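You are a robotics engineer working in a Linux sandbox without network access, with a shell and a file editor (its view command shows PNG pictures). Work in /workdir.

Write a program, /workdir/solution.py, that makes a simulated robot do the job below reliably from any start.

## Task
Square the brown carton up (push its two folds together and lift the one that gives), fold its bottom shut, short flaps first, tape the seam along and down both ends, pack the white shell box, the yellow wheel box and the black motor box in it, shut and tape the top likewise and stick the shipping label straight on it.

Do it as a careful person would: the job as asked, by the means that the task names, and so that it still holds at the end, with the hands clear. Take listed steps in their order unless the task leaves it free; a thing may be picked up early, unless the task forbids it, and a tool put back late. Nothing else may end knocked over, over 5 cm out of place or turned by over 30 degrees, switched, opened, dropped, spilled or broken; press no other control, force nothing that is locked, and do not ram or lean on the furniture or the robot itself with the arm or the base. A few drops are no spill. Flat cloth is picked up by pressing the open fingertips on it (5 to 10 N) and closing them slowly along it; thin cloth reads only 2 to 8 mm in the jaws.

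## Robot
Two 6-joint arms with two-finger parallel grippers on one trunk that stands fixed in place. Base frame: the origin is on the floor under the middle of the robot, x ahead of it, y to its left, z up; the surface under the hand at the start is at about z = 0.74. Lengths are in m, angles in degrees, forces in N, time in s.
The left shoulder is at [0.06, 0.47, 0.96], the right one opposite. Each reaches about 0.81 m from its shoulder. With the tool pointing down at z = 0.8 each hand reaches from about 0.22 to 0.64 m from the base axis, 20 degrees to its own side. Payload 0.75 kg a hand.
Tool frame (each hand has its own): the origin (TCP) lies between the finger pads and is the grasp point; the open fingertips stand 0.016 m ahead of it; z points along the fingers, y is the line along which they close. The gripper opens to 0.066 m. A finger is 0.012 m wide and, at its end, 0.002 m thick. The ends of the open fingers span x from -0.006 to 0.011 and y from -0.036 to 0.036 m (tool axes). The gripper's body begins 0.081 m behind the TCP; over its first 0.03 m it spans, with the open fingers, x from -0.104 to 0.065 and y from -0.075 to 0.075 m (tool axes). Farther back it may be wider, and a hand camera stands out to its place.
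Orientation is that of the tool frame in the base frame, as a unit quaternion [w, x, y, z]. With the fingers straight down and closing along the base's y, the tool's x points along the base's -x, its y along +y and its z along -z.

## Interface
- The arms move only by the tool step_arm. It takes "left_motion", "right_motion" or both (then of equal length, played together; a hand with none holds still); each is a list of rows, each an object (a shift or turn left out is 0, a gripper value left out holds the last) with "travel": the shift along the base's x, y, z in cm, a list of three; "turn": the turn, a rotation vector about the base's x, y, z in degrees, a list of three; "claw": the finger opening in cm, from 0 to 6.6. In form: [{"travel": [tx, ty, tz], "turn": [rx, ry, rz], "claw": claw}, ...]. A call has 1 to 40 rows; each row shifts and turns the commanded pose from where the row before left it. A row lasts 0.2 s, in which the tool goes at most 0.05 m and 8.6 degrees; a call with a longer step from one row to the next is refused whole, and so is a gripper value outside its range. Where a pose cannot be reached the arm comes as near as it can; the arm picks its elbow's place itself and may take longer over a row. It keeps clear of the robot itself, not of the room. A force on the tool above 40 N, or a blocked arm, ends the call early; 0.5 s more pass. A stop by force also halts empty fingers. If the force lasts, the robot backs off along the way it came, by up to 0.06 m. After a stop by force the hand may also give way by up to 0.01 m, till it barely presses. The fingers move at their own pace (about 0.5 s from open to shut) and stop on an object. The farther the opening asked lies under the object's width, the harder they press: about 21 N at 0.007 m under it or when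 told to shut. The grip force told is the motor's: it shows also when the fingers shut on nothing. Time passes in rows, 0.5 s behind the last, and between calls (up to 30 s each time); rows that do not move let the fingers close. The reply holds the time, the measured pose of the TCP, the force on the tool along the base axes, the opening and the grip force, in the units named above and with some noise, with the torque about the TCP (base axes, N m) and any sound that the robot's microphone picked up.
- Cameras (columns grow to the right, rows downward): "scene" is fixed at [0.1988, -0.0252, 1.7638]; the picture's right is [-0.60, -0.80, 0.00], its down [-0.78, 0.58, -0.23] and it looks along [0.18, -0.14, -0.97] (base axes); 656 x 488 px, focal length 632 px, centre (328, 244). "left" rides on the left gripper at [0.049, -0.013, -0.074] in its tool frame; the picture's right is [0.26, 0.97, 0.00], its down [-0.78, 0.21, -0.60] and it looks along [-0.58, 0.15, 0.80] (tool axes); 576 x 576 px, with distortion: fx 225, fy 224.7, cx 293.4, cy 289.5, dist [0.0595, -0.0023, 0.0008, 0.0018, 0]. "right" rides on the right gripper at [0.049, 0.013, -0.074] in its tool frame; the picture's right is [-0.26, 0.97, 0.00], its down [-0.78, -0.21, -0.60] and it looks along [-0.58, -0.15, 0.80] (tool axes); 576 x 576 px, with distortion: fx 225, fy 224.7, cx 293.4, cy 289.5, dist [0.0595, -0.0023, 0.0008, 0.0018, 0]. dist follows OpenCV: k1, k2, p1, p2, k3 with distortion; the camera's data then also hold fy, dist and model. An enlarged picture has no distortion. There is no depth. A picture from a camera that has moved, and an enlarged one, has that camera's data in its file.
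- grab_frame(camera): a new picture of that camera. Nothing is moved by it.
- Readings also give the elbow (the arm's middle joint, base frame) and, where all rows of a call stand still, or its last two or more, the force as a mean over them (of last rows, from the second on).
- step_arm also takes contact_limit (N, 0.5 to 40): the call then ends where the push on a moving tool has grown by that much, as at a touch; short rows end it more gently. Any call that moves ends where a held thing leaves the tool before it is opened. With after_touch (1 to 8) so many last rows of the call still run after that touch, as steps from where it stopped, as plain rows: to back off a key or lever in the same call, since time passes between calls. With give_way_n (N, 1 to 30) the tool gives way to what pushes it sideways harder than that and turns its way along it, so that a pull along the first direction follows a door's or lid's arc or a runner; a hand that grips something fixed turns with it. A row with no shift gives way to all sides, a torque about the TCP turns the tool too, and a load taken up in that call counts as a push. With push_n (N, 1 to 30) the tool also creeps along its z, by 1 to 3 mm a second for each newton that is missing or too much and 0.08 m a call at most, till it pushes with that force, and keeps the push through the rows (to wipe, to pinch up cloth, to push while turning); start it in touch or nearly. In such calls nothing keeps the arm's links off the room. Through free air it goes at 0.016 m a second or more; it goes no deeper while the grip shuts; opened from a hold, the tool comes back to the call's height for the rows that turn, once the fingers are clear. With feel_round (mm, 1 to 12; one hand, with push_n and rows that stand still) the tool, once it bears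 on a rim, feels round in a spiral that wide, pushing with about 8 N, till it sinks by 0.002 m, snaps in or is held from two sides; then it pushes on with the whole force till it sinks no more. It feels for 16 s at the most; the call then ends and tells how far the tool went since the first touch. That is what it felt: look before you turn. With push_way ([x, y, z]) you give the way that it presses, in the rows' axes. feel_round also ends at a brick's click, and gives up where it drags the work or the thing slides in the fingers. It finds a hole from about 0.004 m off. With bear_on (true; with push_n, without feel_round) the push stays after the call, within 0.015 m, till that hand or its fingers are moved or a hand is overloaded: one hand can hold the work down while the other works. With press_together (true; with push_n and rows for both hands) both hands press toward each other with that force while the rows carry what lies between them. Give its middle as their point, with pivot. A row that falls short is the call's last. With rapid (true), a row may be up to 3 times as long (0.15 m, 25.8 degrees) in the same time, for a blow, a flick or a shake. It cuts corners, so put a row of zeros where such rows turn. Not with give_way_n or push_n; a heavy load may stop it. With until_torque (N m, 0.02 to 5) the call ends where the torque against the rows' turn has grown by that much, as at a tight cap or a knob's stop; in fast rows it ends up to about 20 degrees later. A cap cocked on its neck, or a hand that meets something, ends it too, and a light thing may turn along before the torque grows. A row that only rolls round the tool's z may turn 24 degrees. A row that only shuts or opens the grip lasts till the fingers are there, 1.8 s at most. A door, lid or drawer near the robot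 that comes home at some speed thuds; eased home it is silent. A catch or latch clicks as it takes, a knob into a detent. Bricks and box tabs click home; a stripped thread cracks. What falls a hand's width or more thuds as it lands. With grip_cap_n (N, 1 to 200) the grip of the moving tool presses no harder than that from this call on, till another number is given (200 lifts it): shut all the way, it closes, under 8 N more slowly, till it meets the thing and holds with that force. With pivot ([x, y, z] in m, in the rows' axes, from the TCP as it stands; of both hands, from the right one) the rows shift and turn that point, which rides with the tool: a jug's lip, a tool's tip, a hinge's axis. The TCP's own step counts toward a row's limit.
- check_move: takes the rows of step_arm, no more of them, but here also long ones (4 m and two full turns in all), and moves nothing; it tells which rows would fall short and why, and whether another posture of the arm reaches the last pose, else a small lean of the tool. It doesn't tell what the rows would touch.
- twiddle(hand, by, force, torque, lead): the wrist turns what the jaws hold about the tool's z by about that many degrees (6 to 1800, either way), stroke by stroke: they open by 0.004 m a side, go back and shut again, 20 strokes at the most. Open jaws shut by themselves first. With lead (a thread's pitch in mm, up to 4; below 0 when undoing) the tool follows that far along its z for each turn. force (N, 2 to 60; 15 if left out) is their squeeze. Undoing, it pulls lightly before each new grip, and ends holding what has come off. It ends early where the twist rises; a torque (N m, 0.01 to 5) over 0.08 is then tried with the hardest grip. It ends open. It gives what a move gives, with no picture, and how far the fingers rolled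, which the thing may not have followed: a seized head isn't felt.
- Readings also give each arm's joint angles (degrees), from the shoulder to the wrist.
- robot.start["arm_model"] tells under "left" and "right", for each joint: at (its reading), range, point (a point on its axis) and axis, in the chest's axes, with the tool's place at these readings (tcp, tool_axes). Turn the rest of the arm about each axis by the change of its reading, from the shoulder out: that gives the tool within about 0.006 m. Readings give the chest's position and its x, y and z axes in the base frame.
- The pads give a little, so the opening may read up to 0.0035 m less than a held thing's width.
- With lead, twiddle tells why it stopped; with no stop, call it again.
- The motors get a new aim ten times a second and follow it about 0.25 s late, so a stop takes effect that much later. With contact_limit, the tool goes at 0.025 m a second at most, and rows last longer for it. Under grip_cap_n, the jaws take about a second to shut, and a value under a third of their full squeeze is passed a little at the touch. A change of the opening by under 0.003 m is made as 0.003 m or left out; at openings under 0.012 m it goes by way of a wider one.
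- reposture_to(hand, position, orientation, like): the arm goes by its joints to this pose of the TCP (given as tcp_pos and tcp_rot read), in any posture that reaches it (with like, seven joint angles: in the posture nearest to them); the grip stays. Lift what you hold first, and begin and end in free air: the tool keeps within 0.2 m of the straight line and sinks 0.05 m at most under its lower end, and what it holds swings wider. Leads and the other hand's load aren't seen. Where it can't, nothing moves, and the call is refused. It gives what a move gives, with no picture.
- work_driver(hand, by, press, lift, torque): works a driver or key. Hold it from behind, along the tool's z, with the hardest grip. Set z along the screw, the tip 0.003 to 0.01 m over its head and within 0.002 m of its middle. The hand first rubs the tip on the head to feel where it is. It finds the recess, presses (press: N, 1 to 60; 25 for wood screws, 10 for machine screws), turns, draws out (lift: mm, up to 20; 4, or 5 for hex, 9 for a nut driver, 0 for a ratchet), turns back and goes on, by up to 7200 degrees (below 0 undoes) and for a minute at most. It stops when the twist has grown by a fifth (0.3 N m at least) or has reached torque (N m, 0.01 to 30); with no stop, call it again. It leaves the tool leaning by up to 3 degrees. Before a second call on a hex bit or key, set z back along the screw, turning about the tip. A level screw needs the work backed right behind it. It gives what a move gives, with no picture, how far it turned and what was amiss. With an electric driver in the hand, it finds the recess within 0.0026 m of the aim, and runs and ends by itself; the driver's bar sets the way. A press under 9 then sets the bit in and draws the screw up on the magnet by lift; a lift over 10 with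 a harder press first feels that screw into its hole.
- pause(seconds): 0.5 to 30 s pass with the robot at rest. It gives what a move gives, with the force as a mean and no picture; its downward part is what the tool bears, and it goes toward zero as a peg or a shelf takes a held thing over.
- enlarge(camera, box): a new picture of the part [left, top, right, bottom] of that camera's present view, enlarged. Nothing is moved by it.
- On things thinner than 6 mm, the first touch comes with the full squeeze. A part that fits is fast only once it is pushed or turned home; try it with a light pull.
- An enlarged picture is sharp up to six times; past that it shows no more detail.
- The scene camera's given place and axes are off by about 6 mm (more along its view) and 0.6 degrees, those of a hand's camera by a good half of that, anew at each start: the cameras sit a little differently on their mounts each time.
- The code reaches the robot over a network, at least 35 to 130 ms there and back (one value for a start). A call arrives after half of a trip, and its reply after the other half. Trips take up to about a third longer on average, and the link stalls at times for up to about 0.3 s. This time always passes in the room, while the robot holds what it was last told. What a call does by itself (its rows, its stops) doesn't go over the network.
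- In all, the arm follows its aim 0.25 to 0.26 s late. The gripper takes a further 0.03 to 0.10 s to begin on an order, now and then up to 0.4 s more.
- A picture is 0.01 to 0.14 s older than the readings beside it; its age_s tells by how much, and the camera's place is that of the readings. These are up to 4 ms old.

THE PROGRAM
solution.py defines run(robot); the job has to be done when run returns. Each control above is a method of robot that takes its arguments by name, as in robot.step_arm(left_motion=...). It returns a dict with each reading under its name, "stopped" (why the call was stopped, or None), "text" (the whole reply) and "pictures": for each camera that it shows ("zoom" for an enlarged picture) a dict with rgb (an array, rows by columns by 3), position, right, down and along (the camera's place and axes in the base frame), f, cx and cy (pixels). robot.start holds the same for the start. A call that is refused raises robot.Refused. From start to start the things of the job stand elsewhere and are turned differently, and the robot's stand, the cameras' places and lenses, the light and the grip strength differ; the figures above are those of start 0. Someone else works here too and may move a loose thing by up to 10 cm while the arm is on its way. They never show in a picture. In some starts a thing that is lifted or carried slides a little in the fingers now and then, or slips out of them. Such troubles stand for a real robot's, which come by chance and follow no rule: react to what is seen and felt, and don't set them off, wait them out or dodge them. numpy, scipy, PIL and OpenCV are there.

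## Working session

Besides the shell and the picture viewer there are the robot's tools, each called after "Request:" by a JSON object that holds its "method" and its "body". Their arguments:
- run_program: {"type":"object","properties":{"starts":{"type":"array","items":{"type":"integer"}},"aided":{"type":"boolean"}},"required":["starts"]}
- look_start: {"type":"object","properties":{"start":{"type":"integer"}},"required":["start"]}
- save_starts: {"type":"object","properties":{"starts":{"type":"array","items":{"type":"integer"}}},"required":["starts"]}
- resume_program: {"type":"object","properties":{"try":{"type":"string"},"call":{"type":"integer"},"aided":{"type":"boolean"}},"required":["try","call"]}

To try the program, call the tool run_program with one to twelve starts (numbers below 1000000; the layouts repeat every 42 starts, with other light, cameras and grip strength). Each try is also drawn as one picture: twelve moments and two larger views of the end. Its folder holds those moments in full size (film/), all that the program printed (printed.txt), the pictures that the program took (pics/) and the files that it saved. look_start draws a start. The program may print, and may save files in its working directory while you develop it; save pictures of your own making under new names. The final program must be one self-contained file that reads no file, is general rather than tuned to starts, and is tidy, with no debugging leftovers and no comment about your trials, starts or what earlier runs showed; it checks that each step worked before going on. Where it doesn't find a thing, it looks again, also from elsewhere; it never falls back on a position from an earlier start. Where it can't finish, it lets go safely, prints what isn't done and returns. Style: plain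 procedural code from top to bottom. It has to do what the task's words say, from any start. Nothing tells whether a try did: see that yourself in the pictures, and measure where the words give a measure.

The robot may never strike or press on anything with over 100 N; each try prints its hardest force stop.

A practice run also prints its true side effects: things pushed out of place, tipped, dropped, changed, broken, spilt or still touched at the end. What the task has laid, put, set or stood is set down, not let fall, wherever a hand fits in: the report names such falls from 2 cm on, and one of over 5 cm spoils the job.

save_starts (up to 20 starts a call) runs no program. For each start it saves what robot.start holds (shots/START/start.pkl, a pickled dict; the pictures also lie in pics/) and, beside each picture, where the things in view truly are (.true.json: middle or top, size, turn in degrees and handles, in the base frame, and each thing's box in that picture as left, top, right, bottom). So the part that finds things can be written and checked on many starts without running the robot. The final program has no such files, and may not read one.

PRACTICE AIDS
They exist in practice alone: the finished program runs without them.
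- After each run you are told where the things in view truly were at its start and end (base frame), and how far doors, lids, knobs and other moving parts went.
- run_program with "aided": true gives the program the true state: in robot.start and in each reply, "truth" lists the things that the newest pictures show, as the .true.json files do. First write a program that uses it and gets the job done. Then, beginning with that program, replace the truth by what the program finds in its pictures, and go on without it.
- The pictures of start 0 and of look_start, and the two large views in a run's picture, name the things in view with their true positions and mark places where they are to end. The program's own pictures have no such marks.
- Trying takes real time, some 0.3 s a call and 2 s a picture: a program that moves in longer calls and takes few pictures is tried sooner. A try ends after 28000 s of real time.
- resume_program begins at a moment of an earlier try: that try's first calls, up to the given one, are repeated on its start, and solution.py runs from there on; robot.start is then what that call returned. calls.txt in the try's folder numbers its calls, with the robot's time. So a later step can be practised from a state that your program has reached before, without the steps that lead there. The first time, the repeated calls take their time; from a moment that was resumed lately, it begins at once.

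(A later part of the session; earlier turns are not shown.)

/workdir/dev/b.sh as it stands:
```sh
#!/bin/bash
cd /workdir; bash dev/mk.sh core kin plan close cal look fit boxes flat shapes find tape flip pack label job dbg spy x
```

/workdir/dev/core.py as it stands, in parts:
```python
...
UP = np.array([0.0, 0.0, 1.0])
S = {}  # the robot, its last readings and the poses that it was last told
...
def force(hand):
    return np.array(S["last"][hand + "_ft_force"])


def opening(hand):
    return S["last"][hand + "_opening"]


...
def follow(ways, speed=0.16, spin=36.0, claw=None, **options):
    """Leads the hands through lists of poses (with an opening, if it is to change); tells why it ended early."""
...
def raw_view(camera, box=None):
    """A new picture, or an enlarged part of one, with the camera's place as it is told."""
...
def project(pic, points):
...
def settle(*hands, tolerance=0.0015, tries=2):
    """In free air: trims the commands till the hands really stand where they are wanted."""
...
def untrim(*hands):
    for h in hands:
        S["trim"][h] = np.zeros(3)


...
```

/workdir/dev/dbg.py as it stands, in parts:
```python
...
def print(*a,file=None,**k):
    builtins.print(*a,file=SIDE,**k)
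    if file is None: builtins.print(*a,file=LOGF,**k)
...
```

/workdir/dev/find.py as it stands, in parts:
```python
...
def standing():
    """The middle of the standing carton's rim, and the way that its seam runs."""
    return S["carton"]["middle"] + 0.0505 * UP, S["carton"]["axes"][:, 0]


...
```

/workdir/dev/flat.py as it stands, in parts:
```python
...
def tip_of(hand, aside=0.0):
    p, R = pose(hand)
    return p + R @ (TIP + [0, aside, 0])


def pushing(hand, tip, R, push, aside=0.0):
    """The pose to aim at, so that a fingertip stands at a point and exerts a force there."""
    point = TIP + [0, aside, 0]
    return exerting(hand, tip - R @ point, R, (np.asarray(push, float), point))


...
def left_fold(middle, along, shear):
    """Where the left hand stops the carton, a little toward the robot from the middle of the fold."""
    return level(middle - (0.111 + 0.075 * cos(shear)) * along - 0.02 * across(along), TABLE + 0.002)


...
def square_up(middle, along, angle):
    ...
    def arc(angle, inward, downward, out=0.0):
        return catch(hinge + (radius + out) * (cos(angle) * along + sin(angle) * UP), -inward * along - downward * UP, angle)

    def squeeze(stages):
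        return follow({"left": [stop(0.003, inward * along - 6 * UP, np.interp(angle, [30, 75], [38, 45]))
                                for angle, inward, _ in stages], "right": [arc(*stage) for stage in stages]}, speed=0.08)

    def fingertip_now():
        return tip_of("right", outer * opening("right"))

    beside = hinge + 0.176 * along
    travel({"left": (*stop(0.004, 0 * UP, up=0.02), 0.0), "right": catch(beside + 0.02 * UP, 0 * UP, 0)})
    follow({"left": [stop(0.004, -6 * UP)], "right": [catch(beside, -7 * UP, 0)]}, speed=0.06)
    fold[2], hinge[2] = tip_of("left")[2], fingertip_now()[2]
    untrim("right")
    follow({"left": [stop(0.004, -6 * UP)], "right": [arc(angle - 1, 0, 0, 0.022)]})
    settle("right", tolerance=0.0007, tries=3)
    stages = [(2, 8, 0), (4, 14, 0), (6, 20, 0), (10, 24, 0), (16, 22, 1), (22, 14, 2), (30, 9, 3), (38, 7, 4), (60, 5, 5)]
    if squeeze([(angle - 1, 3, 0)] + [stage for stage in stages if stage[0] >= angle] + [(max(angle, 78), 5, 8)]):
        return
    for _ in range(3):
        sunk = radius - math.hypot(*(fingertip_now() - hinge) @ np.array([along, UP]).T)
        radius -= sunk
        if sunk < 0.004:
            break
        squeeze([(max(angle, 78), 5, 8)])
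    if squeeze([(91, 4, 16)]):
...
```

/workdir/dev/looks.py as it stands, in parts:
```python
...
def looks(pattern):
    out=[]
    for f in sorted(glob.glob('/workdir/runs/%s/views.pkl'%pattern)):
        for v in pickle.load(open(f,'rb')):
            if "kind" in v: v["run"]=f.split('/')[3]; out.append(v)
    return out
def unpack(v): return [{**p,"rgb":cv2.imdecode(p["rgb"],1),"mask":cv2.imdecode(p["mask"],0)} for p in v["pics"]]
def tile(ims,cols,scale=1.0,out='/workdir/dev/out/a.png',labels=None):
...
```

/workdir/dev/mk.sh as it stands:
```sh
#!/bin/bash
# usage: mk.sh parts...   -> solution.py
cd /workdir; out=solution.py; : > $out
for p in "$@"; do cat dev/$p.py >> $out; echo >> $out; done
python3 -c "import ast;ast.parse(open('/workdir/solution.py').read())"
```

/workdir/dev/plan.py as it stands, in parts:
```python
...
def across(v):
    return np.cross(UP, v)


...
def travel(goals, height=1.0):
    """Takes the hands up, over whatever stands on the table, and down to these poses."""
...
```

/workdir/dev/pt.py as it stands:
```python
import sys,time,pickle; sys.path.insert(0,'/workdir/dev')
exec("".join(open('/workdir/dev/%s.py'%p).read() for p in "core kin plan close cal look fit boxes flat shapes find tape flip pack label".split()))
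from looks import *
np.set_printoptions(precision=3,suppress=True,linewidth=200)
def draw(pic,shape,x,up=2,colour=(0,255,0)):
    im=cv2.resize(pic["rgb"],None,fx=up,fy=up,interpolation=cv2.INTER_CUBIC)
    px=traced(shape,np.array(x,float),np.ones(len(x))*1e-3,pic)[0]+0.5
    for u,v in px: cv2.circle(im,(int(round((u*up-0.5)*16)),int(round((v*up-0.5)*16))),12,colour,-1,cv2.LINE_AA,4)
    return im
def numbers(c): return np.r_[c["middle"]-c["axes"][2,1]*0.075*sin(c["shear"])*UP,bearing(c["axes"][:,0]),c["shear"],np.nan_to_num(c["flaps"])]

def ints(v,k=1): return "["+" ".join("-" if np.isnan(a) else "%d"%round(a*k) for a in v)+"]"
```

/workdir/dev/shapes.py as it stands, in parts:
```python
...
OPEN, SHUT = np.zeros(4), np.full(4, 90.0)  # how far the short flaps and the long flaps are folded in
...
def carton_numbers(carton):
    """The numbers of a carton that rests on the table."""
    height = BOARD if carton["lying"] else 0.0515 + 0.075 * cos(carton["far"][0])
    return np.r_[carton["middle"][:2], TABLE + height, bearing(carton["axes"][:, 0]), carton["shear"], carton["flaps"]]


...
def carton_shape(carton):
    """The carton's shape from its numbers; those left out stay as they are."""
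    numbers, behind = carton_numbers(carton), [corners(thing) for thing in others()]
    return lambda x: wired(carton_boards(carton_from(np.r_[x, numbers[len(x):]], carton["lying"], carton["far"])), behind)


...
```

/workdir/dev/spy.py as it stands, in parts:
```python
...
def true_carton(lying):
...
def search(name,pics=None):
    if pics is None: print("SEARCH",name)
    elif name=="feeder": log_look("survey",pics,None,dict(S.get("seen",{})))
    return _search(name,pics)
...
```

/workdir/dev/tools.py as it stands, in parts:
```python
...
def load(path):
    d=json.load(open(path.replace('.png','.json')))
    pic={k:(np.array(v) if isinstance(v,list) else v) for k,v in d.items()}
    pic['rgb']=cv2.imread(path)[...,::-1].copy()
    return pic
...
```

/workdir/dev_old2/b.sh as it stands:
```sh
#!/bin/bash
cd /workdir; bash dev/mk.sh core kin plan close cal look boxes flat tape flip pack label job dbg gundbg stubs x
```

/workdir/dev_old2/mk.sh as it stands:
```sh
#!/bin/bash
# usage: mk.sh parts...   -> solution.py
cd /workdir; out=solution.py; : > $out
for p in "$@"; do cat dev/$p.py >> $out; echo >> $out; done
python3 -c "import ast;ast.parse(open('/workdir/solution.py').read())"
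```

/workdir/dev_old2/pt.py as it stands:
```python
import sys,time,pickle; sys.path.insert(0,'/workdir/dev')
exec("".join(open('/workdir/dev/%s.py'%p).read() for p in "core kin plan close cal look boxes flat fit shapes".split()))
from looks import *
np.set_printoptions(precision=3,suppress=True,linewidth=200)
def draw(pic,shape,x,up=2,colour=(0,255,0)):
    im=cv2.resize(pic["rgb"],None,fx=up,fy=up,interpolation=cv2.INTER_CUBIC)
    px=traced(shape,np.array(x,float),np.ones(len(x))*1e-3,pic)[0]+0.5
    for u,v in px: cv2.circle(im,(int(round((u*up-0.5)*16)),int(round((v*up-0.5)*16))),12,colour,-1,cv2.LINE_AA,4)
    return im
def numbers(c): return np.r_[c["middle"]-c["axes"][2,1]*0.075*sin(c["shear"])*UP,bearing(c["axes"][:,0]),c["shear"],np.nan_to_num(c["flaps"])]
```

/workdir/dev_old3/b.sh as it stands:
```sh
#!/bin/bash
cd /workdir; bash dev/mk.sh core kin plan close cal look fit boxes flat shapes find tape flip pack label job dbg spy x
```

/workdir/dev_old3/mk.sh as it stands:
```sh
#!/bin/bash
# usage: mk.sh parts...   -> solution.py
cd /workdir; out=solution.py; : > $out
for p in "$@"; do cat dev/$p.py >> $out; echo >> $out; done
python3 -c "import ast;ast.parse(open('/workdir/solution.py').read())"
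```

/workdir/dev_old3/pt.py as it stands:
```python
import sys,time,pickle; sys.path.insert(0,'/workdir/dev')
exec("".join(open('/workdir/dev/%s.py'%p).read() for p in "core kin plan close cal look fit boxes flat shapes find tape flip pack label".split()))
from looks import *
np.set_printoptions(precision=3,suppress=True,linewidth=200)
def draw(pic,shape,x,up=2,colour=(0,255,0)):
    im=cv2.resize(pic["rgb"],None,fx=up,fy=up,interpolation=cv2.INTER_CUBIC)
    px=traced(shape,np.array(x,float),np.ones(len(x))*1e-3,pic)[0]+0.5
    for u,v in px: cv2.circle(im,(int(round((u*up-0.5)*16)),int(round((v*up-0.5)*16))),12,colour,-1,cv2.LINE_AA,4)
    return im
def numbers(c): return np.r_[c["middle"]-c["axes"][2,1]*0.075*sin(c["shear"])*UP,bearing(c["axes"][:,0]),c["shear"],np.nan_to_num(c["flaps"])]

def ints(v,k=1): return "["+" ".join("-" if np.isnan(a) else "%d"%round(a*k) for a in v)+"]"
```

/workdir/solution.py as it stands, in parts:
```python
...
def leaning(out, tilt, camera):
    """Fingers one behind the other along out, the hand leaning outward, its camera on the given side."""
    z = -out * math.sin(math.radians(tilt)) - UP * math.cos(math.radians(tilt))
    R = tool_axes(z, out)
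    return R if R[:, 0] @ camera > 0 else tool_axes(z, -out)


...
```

```bash
cd /workdir && cat > dev/x.py <<'E'
RESUME=121; TAIL=40
def body():
    S["step"]="square"
    carton = S["carton"]; middle,along,angle=carton["middle"], carton["axes"][:, 0], carton["shear"]
    fold = left_fold(middle, along, angle) - 0.008 * along
    hinge, radius = fold + 0.219 * along + 0.02 * across(along), 0.149
    outer = np.sign(leaning(along, 38, -across(along))[:, 1] @ along) / 2
    def stop(out, push, tilt=38, up=0.0):
        return pushing("left", fold - out * along + up * UP, leaning(-along, tilt, -across(along)), push)
    def catch(tip, push):
        return *pushing("right", tip, leaning(along, 25, -across(along)), push, outer * 0.04), 0.04
    def now(): return tip_of("right", outer * opening("right"))
    beside = hinge + 0.176 * along
    travel({"left": (*stop(0.004, 0 * UP, up=0.02), 0.0), "right": catch(beside + 0.02 * UP, 0 * UP)})
    follow({"left": [stop(0.004, -6 * UP)], "right": [catch(beside, -7 * UP)]}, speed=0.06)
    fold[2], hinge[2] = tip_of("left")[2], now()[2]; print(fold,hinge,force("left"),force("right"))
    def tell(tag):
        raw_view("scene"); t=true_carton(True)
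        print(tag,"l",ints([(tip_of("left")-fold)@along,(tip_of("left")-fold)[2]],1e4),ints(force("left")),"r",ints([(now()-hinge)@along,(now()-hinge)[2]],1e4),ints(force("right")),"th%.1f tilt %.1f"%(t["shear"],t["tilt"]))
    for h in (0.005,0.008,0.011):
        untrim("right")
        follow({"left": [stop(0.004, -8 * UP)], "right": [catch(hinge+0.171*along+h*UP,0*UP)]})
        settle("right", tolerance=0.0007, tries=3); tell("h%d"%(h*1000))
        for f,up in ((8,0),(14,0.004),(20,0.012),(20,0.03),(6,0)):
            follow({"left":[stop(0.003,f*along-8*UP)],"right":[catch(hinge+0.149*along+(h+up)*UP,-f*along)]},speed=0.08); tell("  f%d"%f)
E
bash dev/b.sh
```

```text
(no output)
```

Request:
{"method": "resume_program", "body": {"try": "101_start19", "call": 121, "aided": true}}

```text
start 19: the program ran to its end; ended at 254 s after 45 calls; force stops 0; side effects: sold shell is still touched; sold wheels is still touched; sold motor is still touched; picture: runs/111_start19/film.png
truly, at the start (base frame, m): brown carton middle [0.42, -0.207, 0.742], turned -97.0 degrees; white shell box middle [0.414, -0.018, 0.774], turned -8.0 degrees; brown carton inside top [0.376, -0.202, 0.818], turned -97.0 degrees; yellow wheel box middle [0.259, -0.031, 0.755], turned 23.0 degrees; black motor box middle [0.329, 0.097, 0.758], turned -133.0 degrees; shipping label middle [0.473, 0.102, 0.815], turned -83.0 degrees; label feeder middle [0.511, 0.107, 0.777], turned -83.0 degrees; brown carton left bottom flap middle [0.34, -0.162, 0.748], turned to 0.0 degrees (shut 90.0, open 0.0); brown carton left wall middle [0.424, -0.172, 0.748], turned to 2.0 degrees (shut 90.0, open 0.0); brown carton back wall middle [0.403, -0.356, 0.751], turned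 to 178.0 degrees (shut 90.0, open 0.0); brown carton back bottom flap middle [0.315, -0.346, 0.751], turned to 0.0 degrees (shut 90.0, open 0.0); brown carton front bottom flap middle [0.332, -0.197, 0.742], turned to 0.0 degrees (shut 90.0, open 0.0); brown carton back top flap middle [0.491, -0.366, 0.751], turned to 0.0 degrees (shut 90.0, open 0.0); red tote middle [0.375, 0.37, 0.754], turned -90.0 degrees; brown carton left top flap middle [0.509, -0.181, 0.748], turned to 0.0 degrees (shut 90.0, open 0.0); brown carton front top flap middle [0.508, -0.217, 0.742], turned to 0.0 degrees (shut 90.0, open 0.0)
truly, at the end (base frame, m): brown carton middle [0.335, -0.17, 0.742], turned -89.0 degrees; brown carton inside top [0.29, -0.171, 0.818], turned -89.0 degrees; yellow wheel box middle [0.009, 0.044, 0.848], turned -90.0 degrees; black motor box middle [0.008, -0.068, 0.851], turned 90.0 degrees; shipping label middle [0.473, 0.102, 0.815], turned -83.0 degrees; brown carton back wall middle [0.338, -0.319, 0.751], turned to 178.0 degrees (shut 90.0, open 0.0); brown carton left wall middle [0.334, -0.135, 0.748], turned to 2.0 degrees (shut 90.0, open 0.0); brown carton back bottom flap middle [0.249, -0.322, 0.751], turned to 0.0 degrees (shut 90.0, open 0.0); brown carton left bottom flap middle [0.249, -0.137, 0.748], turned to 0.0 degrees (shut 90.0, open 0.0); brown carton back top flap middle [0.427, -0.317, 0.751], turned to 0.0 degrees (shut 90.0, open 0.0); brown carton front bottom flap middle [0.246, -0.172, 0.742], turned to 0.1 degrees (shut 90.0, open 0.0); brown carton left top flap middle [0.419, -0.132, 0.748], turned to 0.0 degrees (shut 90.0, open 0.0); brown carton front top flap middle [0.423, -0.167, 0.742], turned to 0.1 degrees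 (shut 90.0, open 0.0); red tape gun middle [0.389, -0.599, 0.769], turned 7.0 degrees; label feeder middle [0.511, 0.107, 0.777], turned -83.0 degrees; red tote middle [0.375, 0.37, 0.754], turned -90.0 degrees
truly, parts that move: brown carton left bottom flap turns from 90 (shut) to 0 (open) degrees: 0 at the start, 0 to 0 on the way, 0 at the end; brown carton left wall turns from 90 (shut) to 0 (open) degrees: 2 at the start, 2 to 14.3 on the way, 2 at the end; brown carton back wall turns from 90 (shut) to 0 (open) degrees: 178 at the start, 165.7 to 178 on the way, 178 at the end; brown carton back bottom flap turns from 90 (shut) to 0 (open) degrees: 0 at the start, 0 to 0 on the way, 0 at the end; brown carton front bottom flap turns from 90 (shut) to 0 (open) degrees: 0 at the start, 0 to 0.1 on the way, 0.1 at the end; brown carton back top flap turns from 90 (shut) to 0 (open) degrees: 0 at the start, 0 to 0 on the way, 0 at the end; brown carton left top flap turns from 90 (shut) to 0 (open) degrees: 0 at the start, 0 to 0 on the way, 0 at the end; brown carton front top flap turns from 90 (shut) to 0 (open) degrees: 0 at the start, 0 to 0.1 on the way, 0.1 at the end
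restored 110 call 121
[ 0.309 -0.043  0.74 ] [ 0.324 -0.263  0.74 ] [-5.4  9.2 12.7] [ 1.1 -1.4  3.2]
h5 l [-62 -1] [-2 6 16] r [1707 49] [-2 0 -3] th2.0 tilt 0.1
  f8 l [-17 23] [-4 12 5] r [1515 51] [4 -10 -4] th2.0 tilt 0.1
  f14 l [-11 38] [-5 19 4] r [1518 95] [4 -16 -5] th3.7 tilt 0.3
  f20 l [-12 41] [-4 27 4] r [1507 172] [3 -20 -5] th6.9 tilt 0.6
  f20 l [-5 49] [-3 22 4] r [1484 354] [-2 -17 -3] th14.0 tilt 0.4
  f6 l [-13 17] [2 1 12] r [1516 64] [-2 -7 3] th2.0 tilt 0.1
h8 l [-28 -2] [4 -11 9] r [1715 82] [-2 2 -6] th2.0 tilt 0.1
  f8 l [-25 4] [-2 9 2] r [1511 82] [4 -10 -3] th2.0 tilt 0.1
  f14 l [-24 7] [-2 16 2] r [1509 110] [4 -14 -6] th2.0 tilt 0.3
  f20 l [-19 14] [-4 24 2] r [1504 199] [3 -20 -3] th6.6 tilt 0.1
  f20 l [-14 19] [-3 19 2] r [1477 392] [0 -14 -3] th14.3 tilt 0.2
  f6 l [-20 -1] [0 1 13] r [1518 89] [1 -5 3] th2.2 tilt 0.2
h11 l [-24 0] [4 -12 9] r [1701 113] [-1 -2 0] th2.0 tilt 0.1
  f8 l [4 18] [-2 4 1] r [1445 125] [5 -2 -4] th2.0 tilt 0.1
  f14 l [58 52] [-2 4 1] r [1411 166] [4 0 -6] th2.0 tilt 0.8
  f20 l [109 87] [-2 3 0] r [1368 248] [2 0 -4] th2.0 tilt 1.4
  f20 l [115 93] [-2 3 0] r [1354 441] [0 0 -5] th2.0 tilt 1.7
  f6 l [36 -1] [1 -9 7] r [1448 131] [3 0 3] th2.0 tilt 0.1
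## END call 166
```

```bash
cd /workdir && python3 - <<'E'
def sub(f,a,b,n=1):
    s=open(f).read(); assert s.count(a)>=1,(f,a); open(f,'w').write(s.replace(a,b) if n==0 else s.replace(a,b,n))
sub('dev/flat.py','[arc(angle - 1, 0, 0, 0.022)]','[arc(angle, 0, 0, 0.022)]')
sub('dev/flat.py','''    stages = [(2, 8, 0), (4, 14, 0), (6, 20, 0), (10, 24, 0), (16, 22, 1), (22, 14, 2), (30, 9, 3), (38, 7, 4), (60, 5, 5)]
    if squeeze([(angle - 1, 3, 0)] + [stage for stage in stages if stage[0] >= angle] + [(max(angle, 78), 5, 8)]):''','''    stages = [(3.5, 9, 0), (4.5, 15, 0), (7, 21, 0), (11, 23, 0), (16, 20, 1), (22, 14, 2), (30, 9, 3), (38, 7, 4), (60, 5, 5)]
    if squeeze([(angle, 4, 0), (angle, 8, 0)] + [stage for stage in stages if stage[0] > angle] + [(max(angle, 78), 5, 8)]):''')
E
grep -h "^   \(std\|lie\|NOT\)" runs/101_start*/log.txt | awk '{ $2="";$3="";$4="";$5=""; print}' | sed 's/err.*//' | awk '{k=$1" "$2; print}' | python3 -c "
import sys,re,collections
d=collections.defaultdict(list)
for l in sys.stdin:
    m=re.search(r'^(\w+).*th(\d+) \[(.*?)\] q\[(.*?)\]',l)
    if not m or m[1]=='NOT': continue
    fl=tuple(int(round(int(v)/30)*30) for v in m[3].split()); d[(m[1],int(m[2])//45*45 if int(m[2])<45 else 90,fl)].append(max(map(int,m[4].split())))
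for k,v in sorted(d.items()): print(k,sorted(v))
"
```

```text
('lie', 0, (0, 0, 0, 0)) [34, 36, 37, 37, 37, 38, 38, 38, 38, 39, 40, 40, 40, 40, 40, 41, 41, 41, 41, 42, 42, 42, 42, 42, 42, 42, 43, 43, 45, 45, 46, 46, 47, 47, 48]
('lie', 90, (0, 0, 0, 0)) [39, 42, 43, 43, 44, 44, 45, 48]
('std', 90, (0, 0, 0, 0)) [31, 33, 33, 34, 34, 36, 40]
('std', 90, (60, 60, 0, 0)) [34, 36, 37, 37, 38, 38, 39]
('std', 90, (90, 90, 0, 90)) [30, 34]
('std', 90, (90, 90, 30, 30)) [34, 35, 38]
('std', 90, (90, 90, 30, 90)) [33]
('std', 90, (90, 90, 90, 90)) [30, 33, 35, 39, 40, 40]
```

```bash
cd /workdir && grep -h "moved" runs/101_start*/log.txt | awk '{print $1, $(NF-2),$(NF-1),$NF}' | tr -d '[]' | awk '{d=sqrt($2*$2+$3*$3+$4*$4); if (d>7) print}' | head -20; cat dev/looks.py; cat > /tmp/a.py <<'E'
exec(open('/workdir/dev/pt.py').read())
ims=[]
for r in ("101_start29","101_start5"):
    for v in pickle.load(open('/workdir/runs/%s/views.pkl'%r,'rb')):
        if v["kind"]=="tape":
            S["carton"]=v["carton"]; rim,seam=standing()
            for p in unpack(v["pics"]):
                im=p["rgb"].copy(); im[p["mask"]==0]//=2
                for x,h in [(-0.116,-0.03),(0.116,-0.03),(0,0.005)]:
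                    for u,w in project(p,rim + x * seam + h * UP + np.outer([-0.05, -0.009, 0.009, 0.05], across(seam))): cv2.circle(im,(int(u),int(w)),2,(255,0,0),-1)
                ims.append(im[:,:,::-1])
cv2.imwrite('/workdir/dev/out/a.png',cv2.resize(np.hstack(ims),None,fx=0.7,fy=0.7))
E
python3 /tmp/a.py
```

```text
white 59 -11 1
gun 8 2 0
yellow 17 -55 -1
gun 4 -6 0
import pickle,glob,cv2,numpy as np
def looks(pattern):
    out=[]
    for f in sorted(glob.glob('/workdir/runs/%s/views.pkl'%pattern)):
        for v in pickle.load(open(f,'rb')):
            if "kind" in v: v["run"]=f.split('/')[3]; out.append(v)
    return out
def unpack(v): return [{**p,"rgb":cv2.imdecode(p["rgb"],1),"mask":cv2.imdecode(p["mask"],0)} for p in v["pics"]]
def tile(ims,cols,scale=1.0,out='/workdir/dev/out/a.png',labels=None):
    h=max(i.shape[0] for i in ims); w=max(i.shape[1] for i in ims); rows=-(-len(ims)//cols)
    S=np.zeros((rows*h,cols*w,3),np.uint8)
    for k,i in enumerate(ims):
        i=np.ascontiguousarray(i[...,::-1])
        if labels: cv2.putText(i,labels[k],(3,16),0,0.6,(0,0,0),3); cv2.putText(i,labels[k],(3,16),0,0.6,(0,255,255),1)
        S[k//cols*h:k//cols*h+i.shape[0],k%cols*w:k%cols*w+i.shape[1]]=i
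    cv2.imwrite(out,cv2.resize(S,None,fx=scale,fy=scale,interpolation=cv2.INTER_AREA))Traceback (most recent call last):
  File "/tmp/a.py", line 7, in <module>
    for p in unpack(v["pics"]):
             ~~~~~~^^^^^^^^^^^
  File "/workdir/dev/looks.py", line 8, in unpack
    def unpack(v): return [{**p,"rgb":cv2.imdecode(p["rgb"],1),"mask":cv2.imdecode(p["mask"],0)} for p in v["pics"]]
                                                                                                          ~^^^^^^^^
TypeError: list indices must be integers or slices, not str
```

View /workdir/dev/out/a.png

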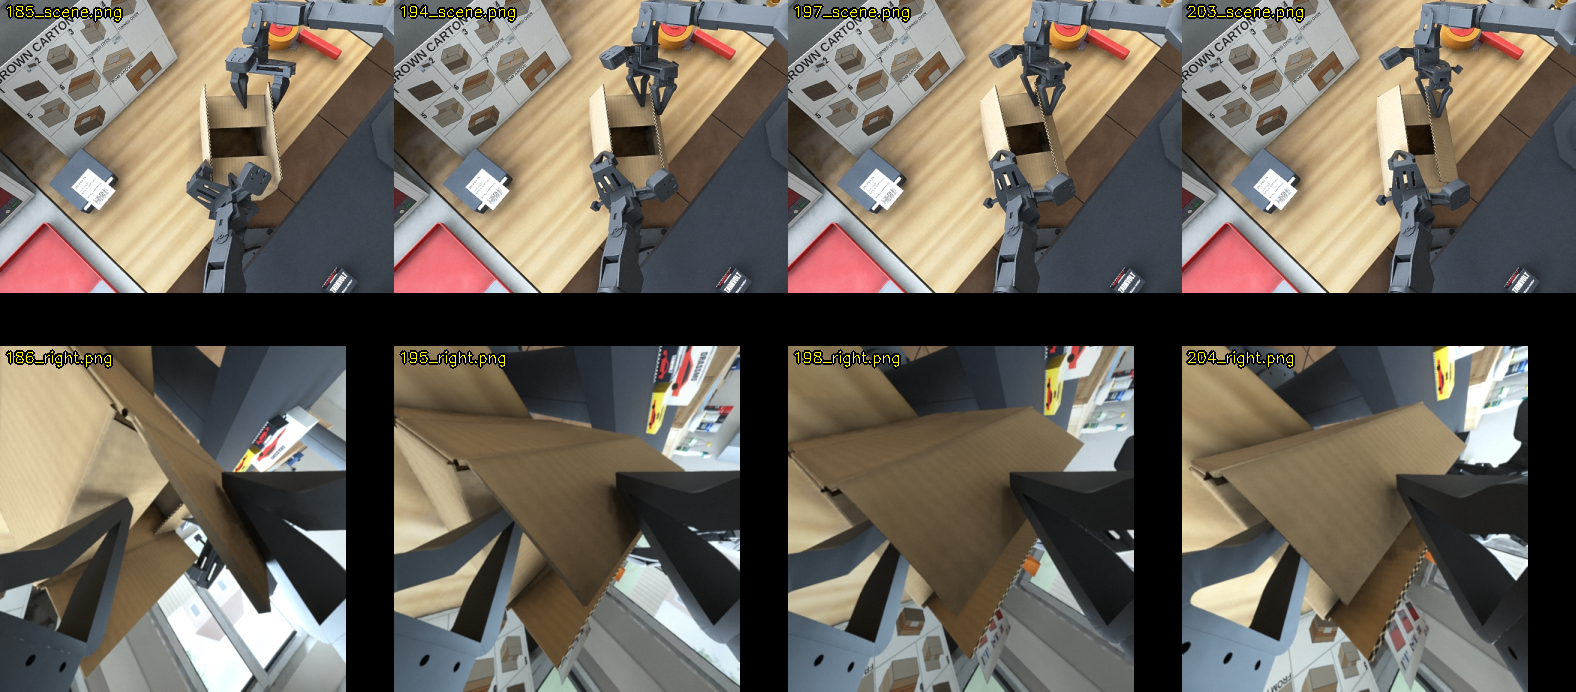

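```bash
cd /workdir && sed -i 's/unpack(v\["pics"\])/unpack(v)/' /tmp/a.py && python3 /tmp/a.py; grep -B3 -A3 "17 -55" runs/101_start*/log.txt | cut -c1-170
```

```text
runs/101_start5/log.txt-## MARK bearings call 37 t=52.7
runs/101_start5/log.txt-   white [390 121 773] -29 q0.66 err [4 -5 -1] -0.5 moved [0 0 0]
runs/101_start5/log.txt-   white [-82 -1 864] -90 q0.68 err [2 -4 -3] 0.1 moved [1 -1 -3]
runs/101_start5/log.txt:   yellow [496 192 755] -37 q0.45 err [4 -4 0] 0.1 moved [17 -55 -1]
runs/101_start5/log.txt-   yellow [496 192 755] -37 q0.56 err [4 -4 0] 0.1 moved [0 -1 0]
runs/101_start5/log.txt-   yellow [8 46 846] -90 q0.60 err [2 -3 -2] 0.2 moved [2 1 -2]
runs/101_start5/log.txt-   black [364 288 755] -1 q0.57 err [5 -4 -3] -0.4 moved [1 1 -2]
```

View /workdir/dev/out/a.png

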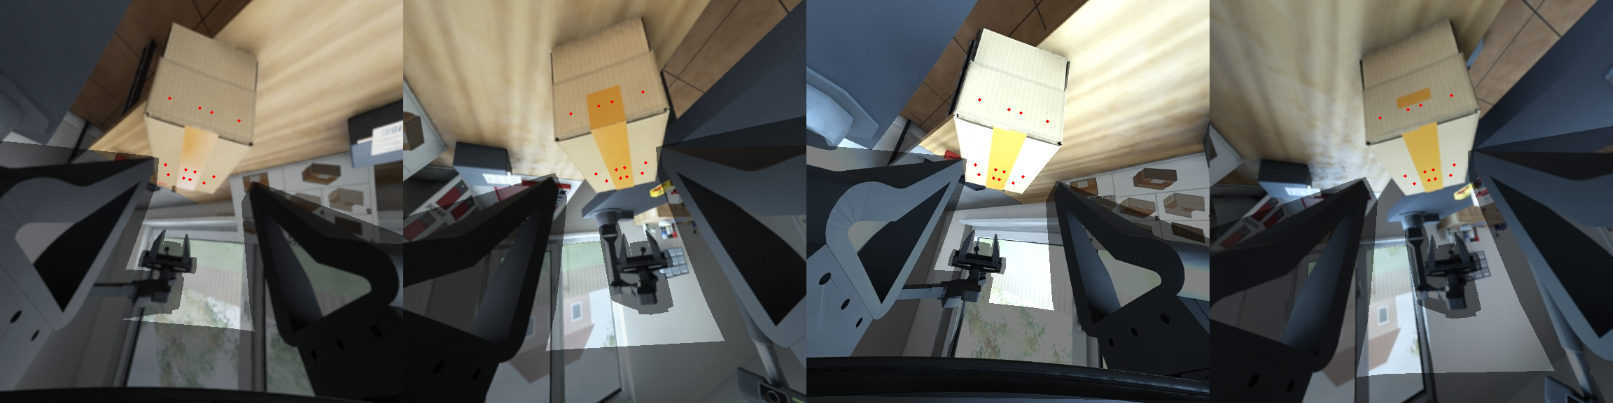

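```bash
cd /workdir && for s in 29 5; do sed -n '/MARK gun/,/heard: snap/p' runs/101_start$s/side.txt | cut -c1-130; done; sed -n '/heard: snap/,/MARK tape/p' runs/101_start5/side.txt | cut -c1-130
```

```text
## MARK gun call 213 t=408.0
  !! call 220 heard: rip
125,-50  220 est [121 1 -40] pry -1.8 piv 46.4 q0.53 F [10 6 -4] ease 1.0 true(before) [141 5 -35]
  !! call 221 heard: rip
125,-6   221 est [118 1 4] pry -1.8 piv 46.4 q0.53 F [3 -1 -8] ease 1.0 true(before) [141 5 -35]
123,8    222 est [108 3 24] pry -1.8 piv 46.4 q0.53 F [-1 0 -9] ease 1.0 
108,20   223 est [100 3 32] pry -1.8 piv 46.4 q0.53 F [7 6 -3] ease 1.0 
98,20    224 est [93 3 28] pry -1.8 piv 46.4 q0.53 F [5 6 -2] ease 1.0 
92,17    225 est [93 -1 20] pry -1.8 piv 46.4 q0.53 F [4 6 -1] ease 1.0 
88,14    226 est [94 -3 15] pry -1.8 piv 46.4 q0.53 F [3 7 2] ease 1.0 
  !! call 227 heard: rip
84,14    227 est [87 -7 12] pry -1.8 piv 46.4 q0.53 F [1 6 3] ease 1.0 
65,14    229 est [67 -4 11] pry -3.8 piv 45.6 q0.49 F [1 2 -1] ease 1.0 true(before) [87 -4 13]
  !! call 231 heard: rip
45,14    231 est [50 1 11] pry -3.8 piv 45.7 q0.49 F [2 -6 -2] ease 1.0 true(before) [58 0 14]
  !! call 234 heard: rip
10,14    234 est [14 1 11] pry -4.1 piv 45.9 q0.51 F [3 -4 -1] ease 1.0 true(before) [40 5 14]
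  !! call 236 heard: rip
-30,14   236 est [-26 -1 11] pry -4.2 piv 45.8 q0.51 F [3 -6 -2] ease 1.0 true(before) [6 5 13]
  !! call 238 heard: rip
-70,14   238 est [-66 1 12] pry -3.9 piv 46.1 q0.53 F [4 -5 -2] ease 1.0 true(before) [-34 5 14]
  !! call 240 heard: rip, rip
-97,14   240 est [-104 -1 10] pry -4.2 piv 45.7 q0.50 F [4 -4 -2] ease 1.0 true(before) [-72 7 13]
-114,13  243 est [-123 2 9] pry -3.1 piv 45.6 q0.54 F [7 -6 -8] ease 1.0 true(before) [-119 3 6]
-121,8   245 est [-125 6 12] pry -1.5 piv 45.7 q0.51 F [7 -5 -6] ease 1.0 true(before) [-136 6 7]
-125,1   247 est [-130 2 5] pry -1.3 piv 45.5 q0.49 F [-2 1 -1] ease 1.0 true(before) [-133 9 10]
-127,-6  249 est [-133 1 -2] pry -1.0 piv 45.7 q0.50 F [-1 1 -1] ease 1.0 true(before) [-138 5 3]
-129,-12 251 est [-133 1 -9] pry -1.2 piv 45.6 q0.49 F [-3 2 -2] ease 1.0 true(before) [-139 4 -3]
-127,-11 252 est [-125 3 4] pry -1.2 piv 45.6 q0.49 F [11 -7 -6] ease 0.6 true(before) [-139 4 -3]
-127,-11 253 est [-125 1 -8] pry -1.2 piv 45.6 q0.49 F [-3 2 -2] ease 0.7 
-127,-11 254 est [-126 1 -9] pry -1.2 piv 45.6 q0.49 F [-3 2 -2] ease 0.8 
-125,-11 255 est [-118 1 -12] pry -1.2 piv 45.6 q0.49 F [-10 6 -4] ease 0.9 
-125,-14 256 est [-114 0 -9] pry -1.2 piv 45.6 q0.49 F [-7 2 -2] ease 0.9 
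-125,-30 257 est [-113 3 -19] pry -1.2 piv 45.6 q0.49 F [-5 1 -2] ease 0.9 
-125,-52 258 est [-113 2 -43] pry -1.2 piv 45.6 q0.49 F [-3 1 -2] ease 1.0 
## MARK down call 258 t=455.2
-180,-30 260 est [-177 4 -23] pry 0.5 piv 43.7 q0.49 F [-7 5 -4] ease 1.0 true(before) [-125 -6 -53]
  !! call 261 heard: snap
## MARK gun call 220 t=426.8
  !! call 227 heard: rip
125,-50  227 est [118 -1 -46] pry -1.9 piv 46.1 q0.51 F [11 6 -5] ease 1.0 true(before) [140 7 -38]
125,-6   228 est [115 1 1] pry -1.9 piv 46.1 q0.51 F [4 1 -8] ease 1.0 true(before) [140 7 -38]
123,8    229 est [110 1 18] pry -1.9 piv 46.1 q0.51 F [2 1 -8] ease 1.0 
123,15   230 est [107 1 26] pry -1.9 piv 46.1 q0.51 F [0 1 -8] ease 1.0 
123,22   231 est [107 1 32] pry -1.9 piv 46.1 q0.51 F [1 0 -8] ease 1.0 
108,20   232 est [98 1 26] pry -1.9 piv 46.1 q0.51 F [7 6 -4] ease 1.0 
98,20    233 est [92 -1 21] pry -1.9 piv 46.1 q0.51 F [6 6 -2] ease 1.0 
92,17    234 est [89 -2 15] pry -1.9 piv 46.1 q0.51 F [4 6 0] ease 1.0 
  !! call 235 heard: snap, rip
  !! call 235 heard: snap, rip
88,14    235 est [91 -4 12] pry -1.9 piv 46.1 q0.51 F [2 5 4] ease 1.0 
84,14    236 est [87 -6 12] pry -1.9 piv 46.1 q0.51 F [1 4 7] ease 1.0 
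  !! call 238 heard: rip
65,14    238 est [66 -3 10] pry -2.4 piv 45.2 q0.49 F [2 2 5] ease 1.0 true(before) [83 -3 13]
  !! call 240 heard: rip
45,14    240 est [50 2 10] pry -2.3 piv 45.1 q0.49 F [2 -3 3] ease 1.0 true(before) [59 3 13]
  !! call 243 heard: rip
10,14    243 est [13 1 11] pry -2.4 piv 45.7 q0.49 F [3 -4 5] ease 1.0 true(before) [43 9 13]
  !! call 245 heard: rip
-30,14   245 est [-27 -1 10] pry -2.4 piv 45.1 q0.49 F [3 -4 3] ease 1.0 true(before) [8 3 13]
  !! call 247 heard: rip
-70,14   247 est [-72 1 10] pry -2.6 piv 45.7 q0.51 F [2 -5 2] ease 1.0 true(before) [-33 6 13]
  !! call 249 heard: rip
-97,14   249 est [-108 2 5] pry -1.7 piv 43.0 q0.48 F [4 -4 0] ease 1.0 true(before) [-82 -2 12]
   GUN NOT SEEN q0.21
-114,13  252 est [-124 -1 2] pry -1.7 piv 43.0 q0.21 F [7 -5 -7] ease 1.0 true(before) [-122 -27 9]
-121,8   254 est [-129 25 7] pry -1.0 piv 32.8 q0.42 F [-3 2 -2] ease 1.0 true(before) [-138 -32 7]
-125,1   256 est [-131 7 -10] pry -3.0 piv 32.6 q0.34 F [-7 6 -4] ease 1.0 true(before) [-135 24 7]
-127,-11 258 est [-127 8 -5] pry -2.6 piv 32.2 q0.31 F [7 -4 -4] ease 1.0 true(before) [-143 6 -13]
-127,-11 259 est [-126 3 -9] pry -2.6 piv 32.2 q0.31 F [-5 4 -4] ease 1.0 true(before) [-143 5 -13]
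-125,-11 260 est [-120 1 -10] pry -2.6 piv 32.2 q0.31 F [-7 4 -5] ease 1.0 
-125,-14 261 est [-114 0 -7] pry -2.6 piv 32.2 q0.31 F [-1 -1 -3] ease 1.0 
-125,-30 262 est [-114 3 -20] pry -2.6 piv 32.2 q0.31 F [-4 0 -1] ease 1.0 
-125,-52 263 est [-114 3 -43] pry -2.6 piv 32.2 q0.31 F [-3 0 -3] ease 1.0 
## MARK down call 263 t=473.1
-180,-30 265 est [-179 1 -30] pry 0.3 piv 29.7 q0.36 F [-7 5 -4] ease 1.0 true(before) [-131 -13 -57]
  !! call 266 heard: snap
-180,70  266 est [-179 0 70] pry 0.3 piv 29.7 q0.36 F [3 -2 -7] ease 1.0 true(before) [-131 -13 -57]
-100,100 267 est [-101 -120 103] pry 0.3 piv 29.7 q0.36 F [-3 3 0] ease 1.0 
   gun [405 -488 769] 12 q0.57 err [2 -4 0] -0.3 moved [4 -6 0]
   std [339 -172 866] -51.6 th91 [89 90 91 91] q[34 35] err [2 -4 0] -0.2 -0 [-1 0 1 1]
   tape [68 73 77 77 77 0 0] False
## MARK tape call 287 t=528.9
```

```bash
cd /workdir && grep -l "^-125,-52" runs/*/side.txt runs/*/printed.txt runs/*/log.txt 2>/dev/null | tr '\n' ' '; f=$(grep -l "^-125,-52" runs/0*/side.txt runs/0*/printed.txt | tail -2); for g in $f; do echo $g; sed -n '/^125,-50/,/^-180,70/p' $g | cut -c1-125 | grep -v "^[146]*[05],14 \|^-[37]0,14"| sed 's/ease.*true(before)/T/; s/  !! call//' | tr '\n' '|' | sed 's/|\([^ ]\)/\n\1/g'; done
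```

```text
runs/098_start28/side.txt runs/100_start5/side.txt runs/101_start0/side.txt runs/101_start29/side.txt runs/101_start5/side.txt runs/077_start2/printed.txt runs/092_start2/printed.txt runs/077_start2/printed.txt
125,-50  roll [125  -1 -56] est [119   0 -48] pry -3.2 piv 45.6 F [11  7 -5] ease 1.0| 181 heard: rip
125,-6   roll [125  -2 -13] est [117   0  -3] pry -3.9 piv 45.4 F [ 5  1 -9] ease 1.0| 182 heard: rip
123,8    roll [118  -1   8] est [110   1  18] pry -4.0 piv 45.2 F [11  8 -4] ease 1.0
123,15   roll [114   1  12] est [106   1  23] pry -4.1 piv 45.9 F [ 1  1 -8] ease 1.0
108,20   roll [105   0  16] est [97  1 24] pry -3.7 piv 45.8 F [ 8  8 -3] ease 1.0
98,20    roll [98  0 16] est [90  0 20] pry -3.1 piv 46.0 F [ 5  6 -3] ease 1.0
92,17    roll [93  0 16] est [89 -1 14] pry -1.7 piv 46.5 F [5 8 0] ease 1.0
88,14    roll [92 -4 14] est [90 -3 10] pry -1.0 piv 46.3 F [3 6 4] ease 1.0| 188 heard: rip
84,14    roll [87 -9 13] est [87 -7  8] pry -0.9 piv 45.8 F [2 5 9] ease 1.0| 192 heard: rip| 195 heard: rip| 197 heard: rip| 199 heard: rip| 201 heard: rip
-97,14   roll [-92  -1  13] est [-98  -1  11] pry -1.9 piv 46.6 F [ 5 -5  3] ease 1.0| 204 heard: rip
-114,13  roll [-130   -2    1] est [-125   -1    2] pry -0.0 piv 46.4 F [ 5 -7 -8] ease 1.0
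-121,8   roll [-127    3    4] est [-128    4    3] pry -0.2 piv 46.1 F [ 6 -6 -6] ease 1.0
-125,1   roll [-133    5   -5] est [-131    3   -4] pry 0.3 piv 46.7 F [-1  0 -1] ease 1.0
-127,-11 roll [-129    0   -4] est [-128    1   -6] pry 0.5 piv 46.5 F [ 7 -6 -5] ease 1.0
-127,-11 roll [-128   -2   -7] est [-127    1   -9] pry 0.1 piv 46.1 F [ 0  1 -2] ease 1.0
-125,-11 roll [-127   -1  -12] est [-124    1  -10] pry 1.7 piv 46.4 F [-9  5 -4] ease 1.0
-125,-14 roll [-128   -5  -17] est [-119    0   -8] pry 4.2 piv 45.1 F [-5  0 -3] ease 1.0| 214 heard: rip
-125,-30 roll [-127   -3  -29] est [-117    3  -21] pry 4.4 piv 44.7 F [-6  0 -1] ease 1.0
-125,-52 roll [-126   -4  -53] est [-117    3  -45] pry 4.2 piv 44.8 F [-3  0 -2] ease 1.0
## MARK down call 215 t=373.1
-180,-30 roll [-181   -3  -39] est [-177   -1  -35] pry 4.8 piv 43.9 F [-2  0 -7] ease 1.0| 218 heard: snap
-180,70  roll [-182   -2   71] est [-178   -1   74] pry 4.8 piv 43.9 F [ 5 -6 -9] ease 1.0|runs/092_start2/printed.txt
125,-50  roll [126  -2 -60] est [120  -1 -51] pry -5.0 piv 44.9 F [10  3 -7] ease 1.0| 456 heard: snap, rip
125,-6   roll [125   1 -14] est [120   1  -6] pry -4.6 piv 45.3 F [ 4  0 -9] ease 1.0
123,8    roll [124   0   1] est [119   1   9] pry -4.6 piv 45.2 F [ 5  0 -8] ease 1.0| 458 heard: rip
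123,15   roll [117   2  13] est [112   2  21] pry -4.5 piv 45.2 F [ 3  1 -7] ease 1.0
123,22   roll [114   0  19] est [108   2  28] pry -5.0 piv 44.8 F [ 1  1 -8] ease 1.0
108,20   roll [104   1  18] est [98  3 24] pry -4.4 piv 44.8 F [ 7  6 -5] ease 1.0
98,20    roll [97  1 18] est [91  2 20] pry -4.1 piv 45.3 F [ 6  7 -2] ease 1.0
92,17    roll [91  2 18] est [89  0 15] pry -2.6 piv 46.1 F [ 4  8 -1] ease 1.0| 463 heard: rip
88,14    roll [88  0 17] est [93  0 12] pry -0.9 piv 46.0 F [3 7 4] ease 1.0
84,14    roll [83 -4 14] est [88 -5 10] pry -0.9 piv 46.3 F [2 7 8] ease 1.0| 468 heard: rip| 471 heard: rip| 473 heard: rip| 475 heard: rip| 477 heard: rip
-97,14   roll [-85  -3  15] est [-95  -3  10] pry -3.4 piv 44.7 F [ 4 -3  5] ease 1.0| 480 heard: rip
-114,13  roll [-132   -2   -3] est [-121   -3    2] pry 0.2 piv 45.0 F [ 6 -5 -5] ease 1.0
-121,8   roll [-127    3    2] est [-127    2    1] pry -0.2 piv 45.1 F [ 6 -5 -5] ease 1.0
-125,1   roll [-130    1   -7] est [-129    0   -5] pry 0.2 piv 44.8 F [ 0  0 -2] ease 1.0
-127,-11 roll [-128    6   -6] est [-126    5   -7] pry 0.6 piv 45.2 F [ 8 -5 -4] ease 1.0
-127,-11 roll [-127    2   -9] est [-125    2   -9] pry 0.8 piv 45.0 F [-6  5 -5] ease 1.0
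-125,-11 roll [-127   -6  -15] est [-121   -1  -11] pry 2.7 piv 43.5 F [-9  5 -7] ease 1.0
-125,-14 roll [-127  -11  -17] est [-115    0   -7] pry 5.1 piv 41.4 F [-2  0 -2] ease 1.0
-125,-30 roll [-128  -10  -34] est [-114    3  -21] pry 5.9 piv 40.9 F [-4  0 -2] ease 1.0
-125,-52 roll [-127  -11  -54] est [-114    3  -44] pry 5.3 piv 40.6 F [-4  0 -2] ease 1.0
## MARK down call 491 t=821.3
-180,-30 roll [-181    2  -37] est [-177    3  -34] pry 5.8 piv 39.7 F [-5  5 -6] ease 1.0
-180,70  roll [-180    4   64] est [-177    3   66] pry 5.5 piv 40.5 F [ 0  1 -9] ease 1.0|
```

```bash
cd /workdir && ls runs/101_start29/pics | grep right.png | tr '\n' ' '; cat > /tmp/a.py <<'E'
exec(open('/workdir/dev/pt.py').read())
vs=[v for v in looks("101_start29") if v["kind"]=="held"]
print([v["call"] for v in vs])
ims=[];labs=[]
for v in [vs[k] for k in (2,3,6,9,12,-1)]:
    S["things"]=v["things"]; p=unpack(v)[0]; c=v["carton"]; c={**c,"flaps":SHUT}
    im=draw(p,carton_shape(c),carton_numbers(c),up=1); ims.append(im); labs.append(str(v["call"]))
tile(ims,3,0.9,labels=labs)
E
python3 /tmp/a.py
```

```text
000_right.png 003_right.png 006_right.png 010_right.png 013_right.png 017_right.png 020_right.png 024_right.png 027_right.png 030_right.png 041_right.png 097_right.png 114_right.png 132_right.png 149_right.png 162_right.png 183_right.png 187_right.png 191_right.png 225_right.png 229_right.png 233_right.png 244_right.png 248_right.png 250_right.png 259_right.png 261_right.png 265_right.png 267_right.png 269_right.png 271_right.png 274_right.png 276_right.png 278_right.png 280_right.png 282_right.png 292_right.png 309_right.png 314_right.png 320_right.png 324_right.png 330_right.png 346_right.png 351_right.png 357_right.png 360_right.png [213, 217, 219, 228, 230, 233, 235, 237, 239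, 242, 244, 246, 248, 250, 259]
```

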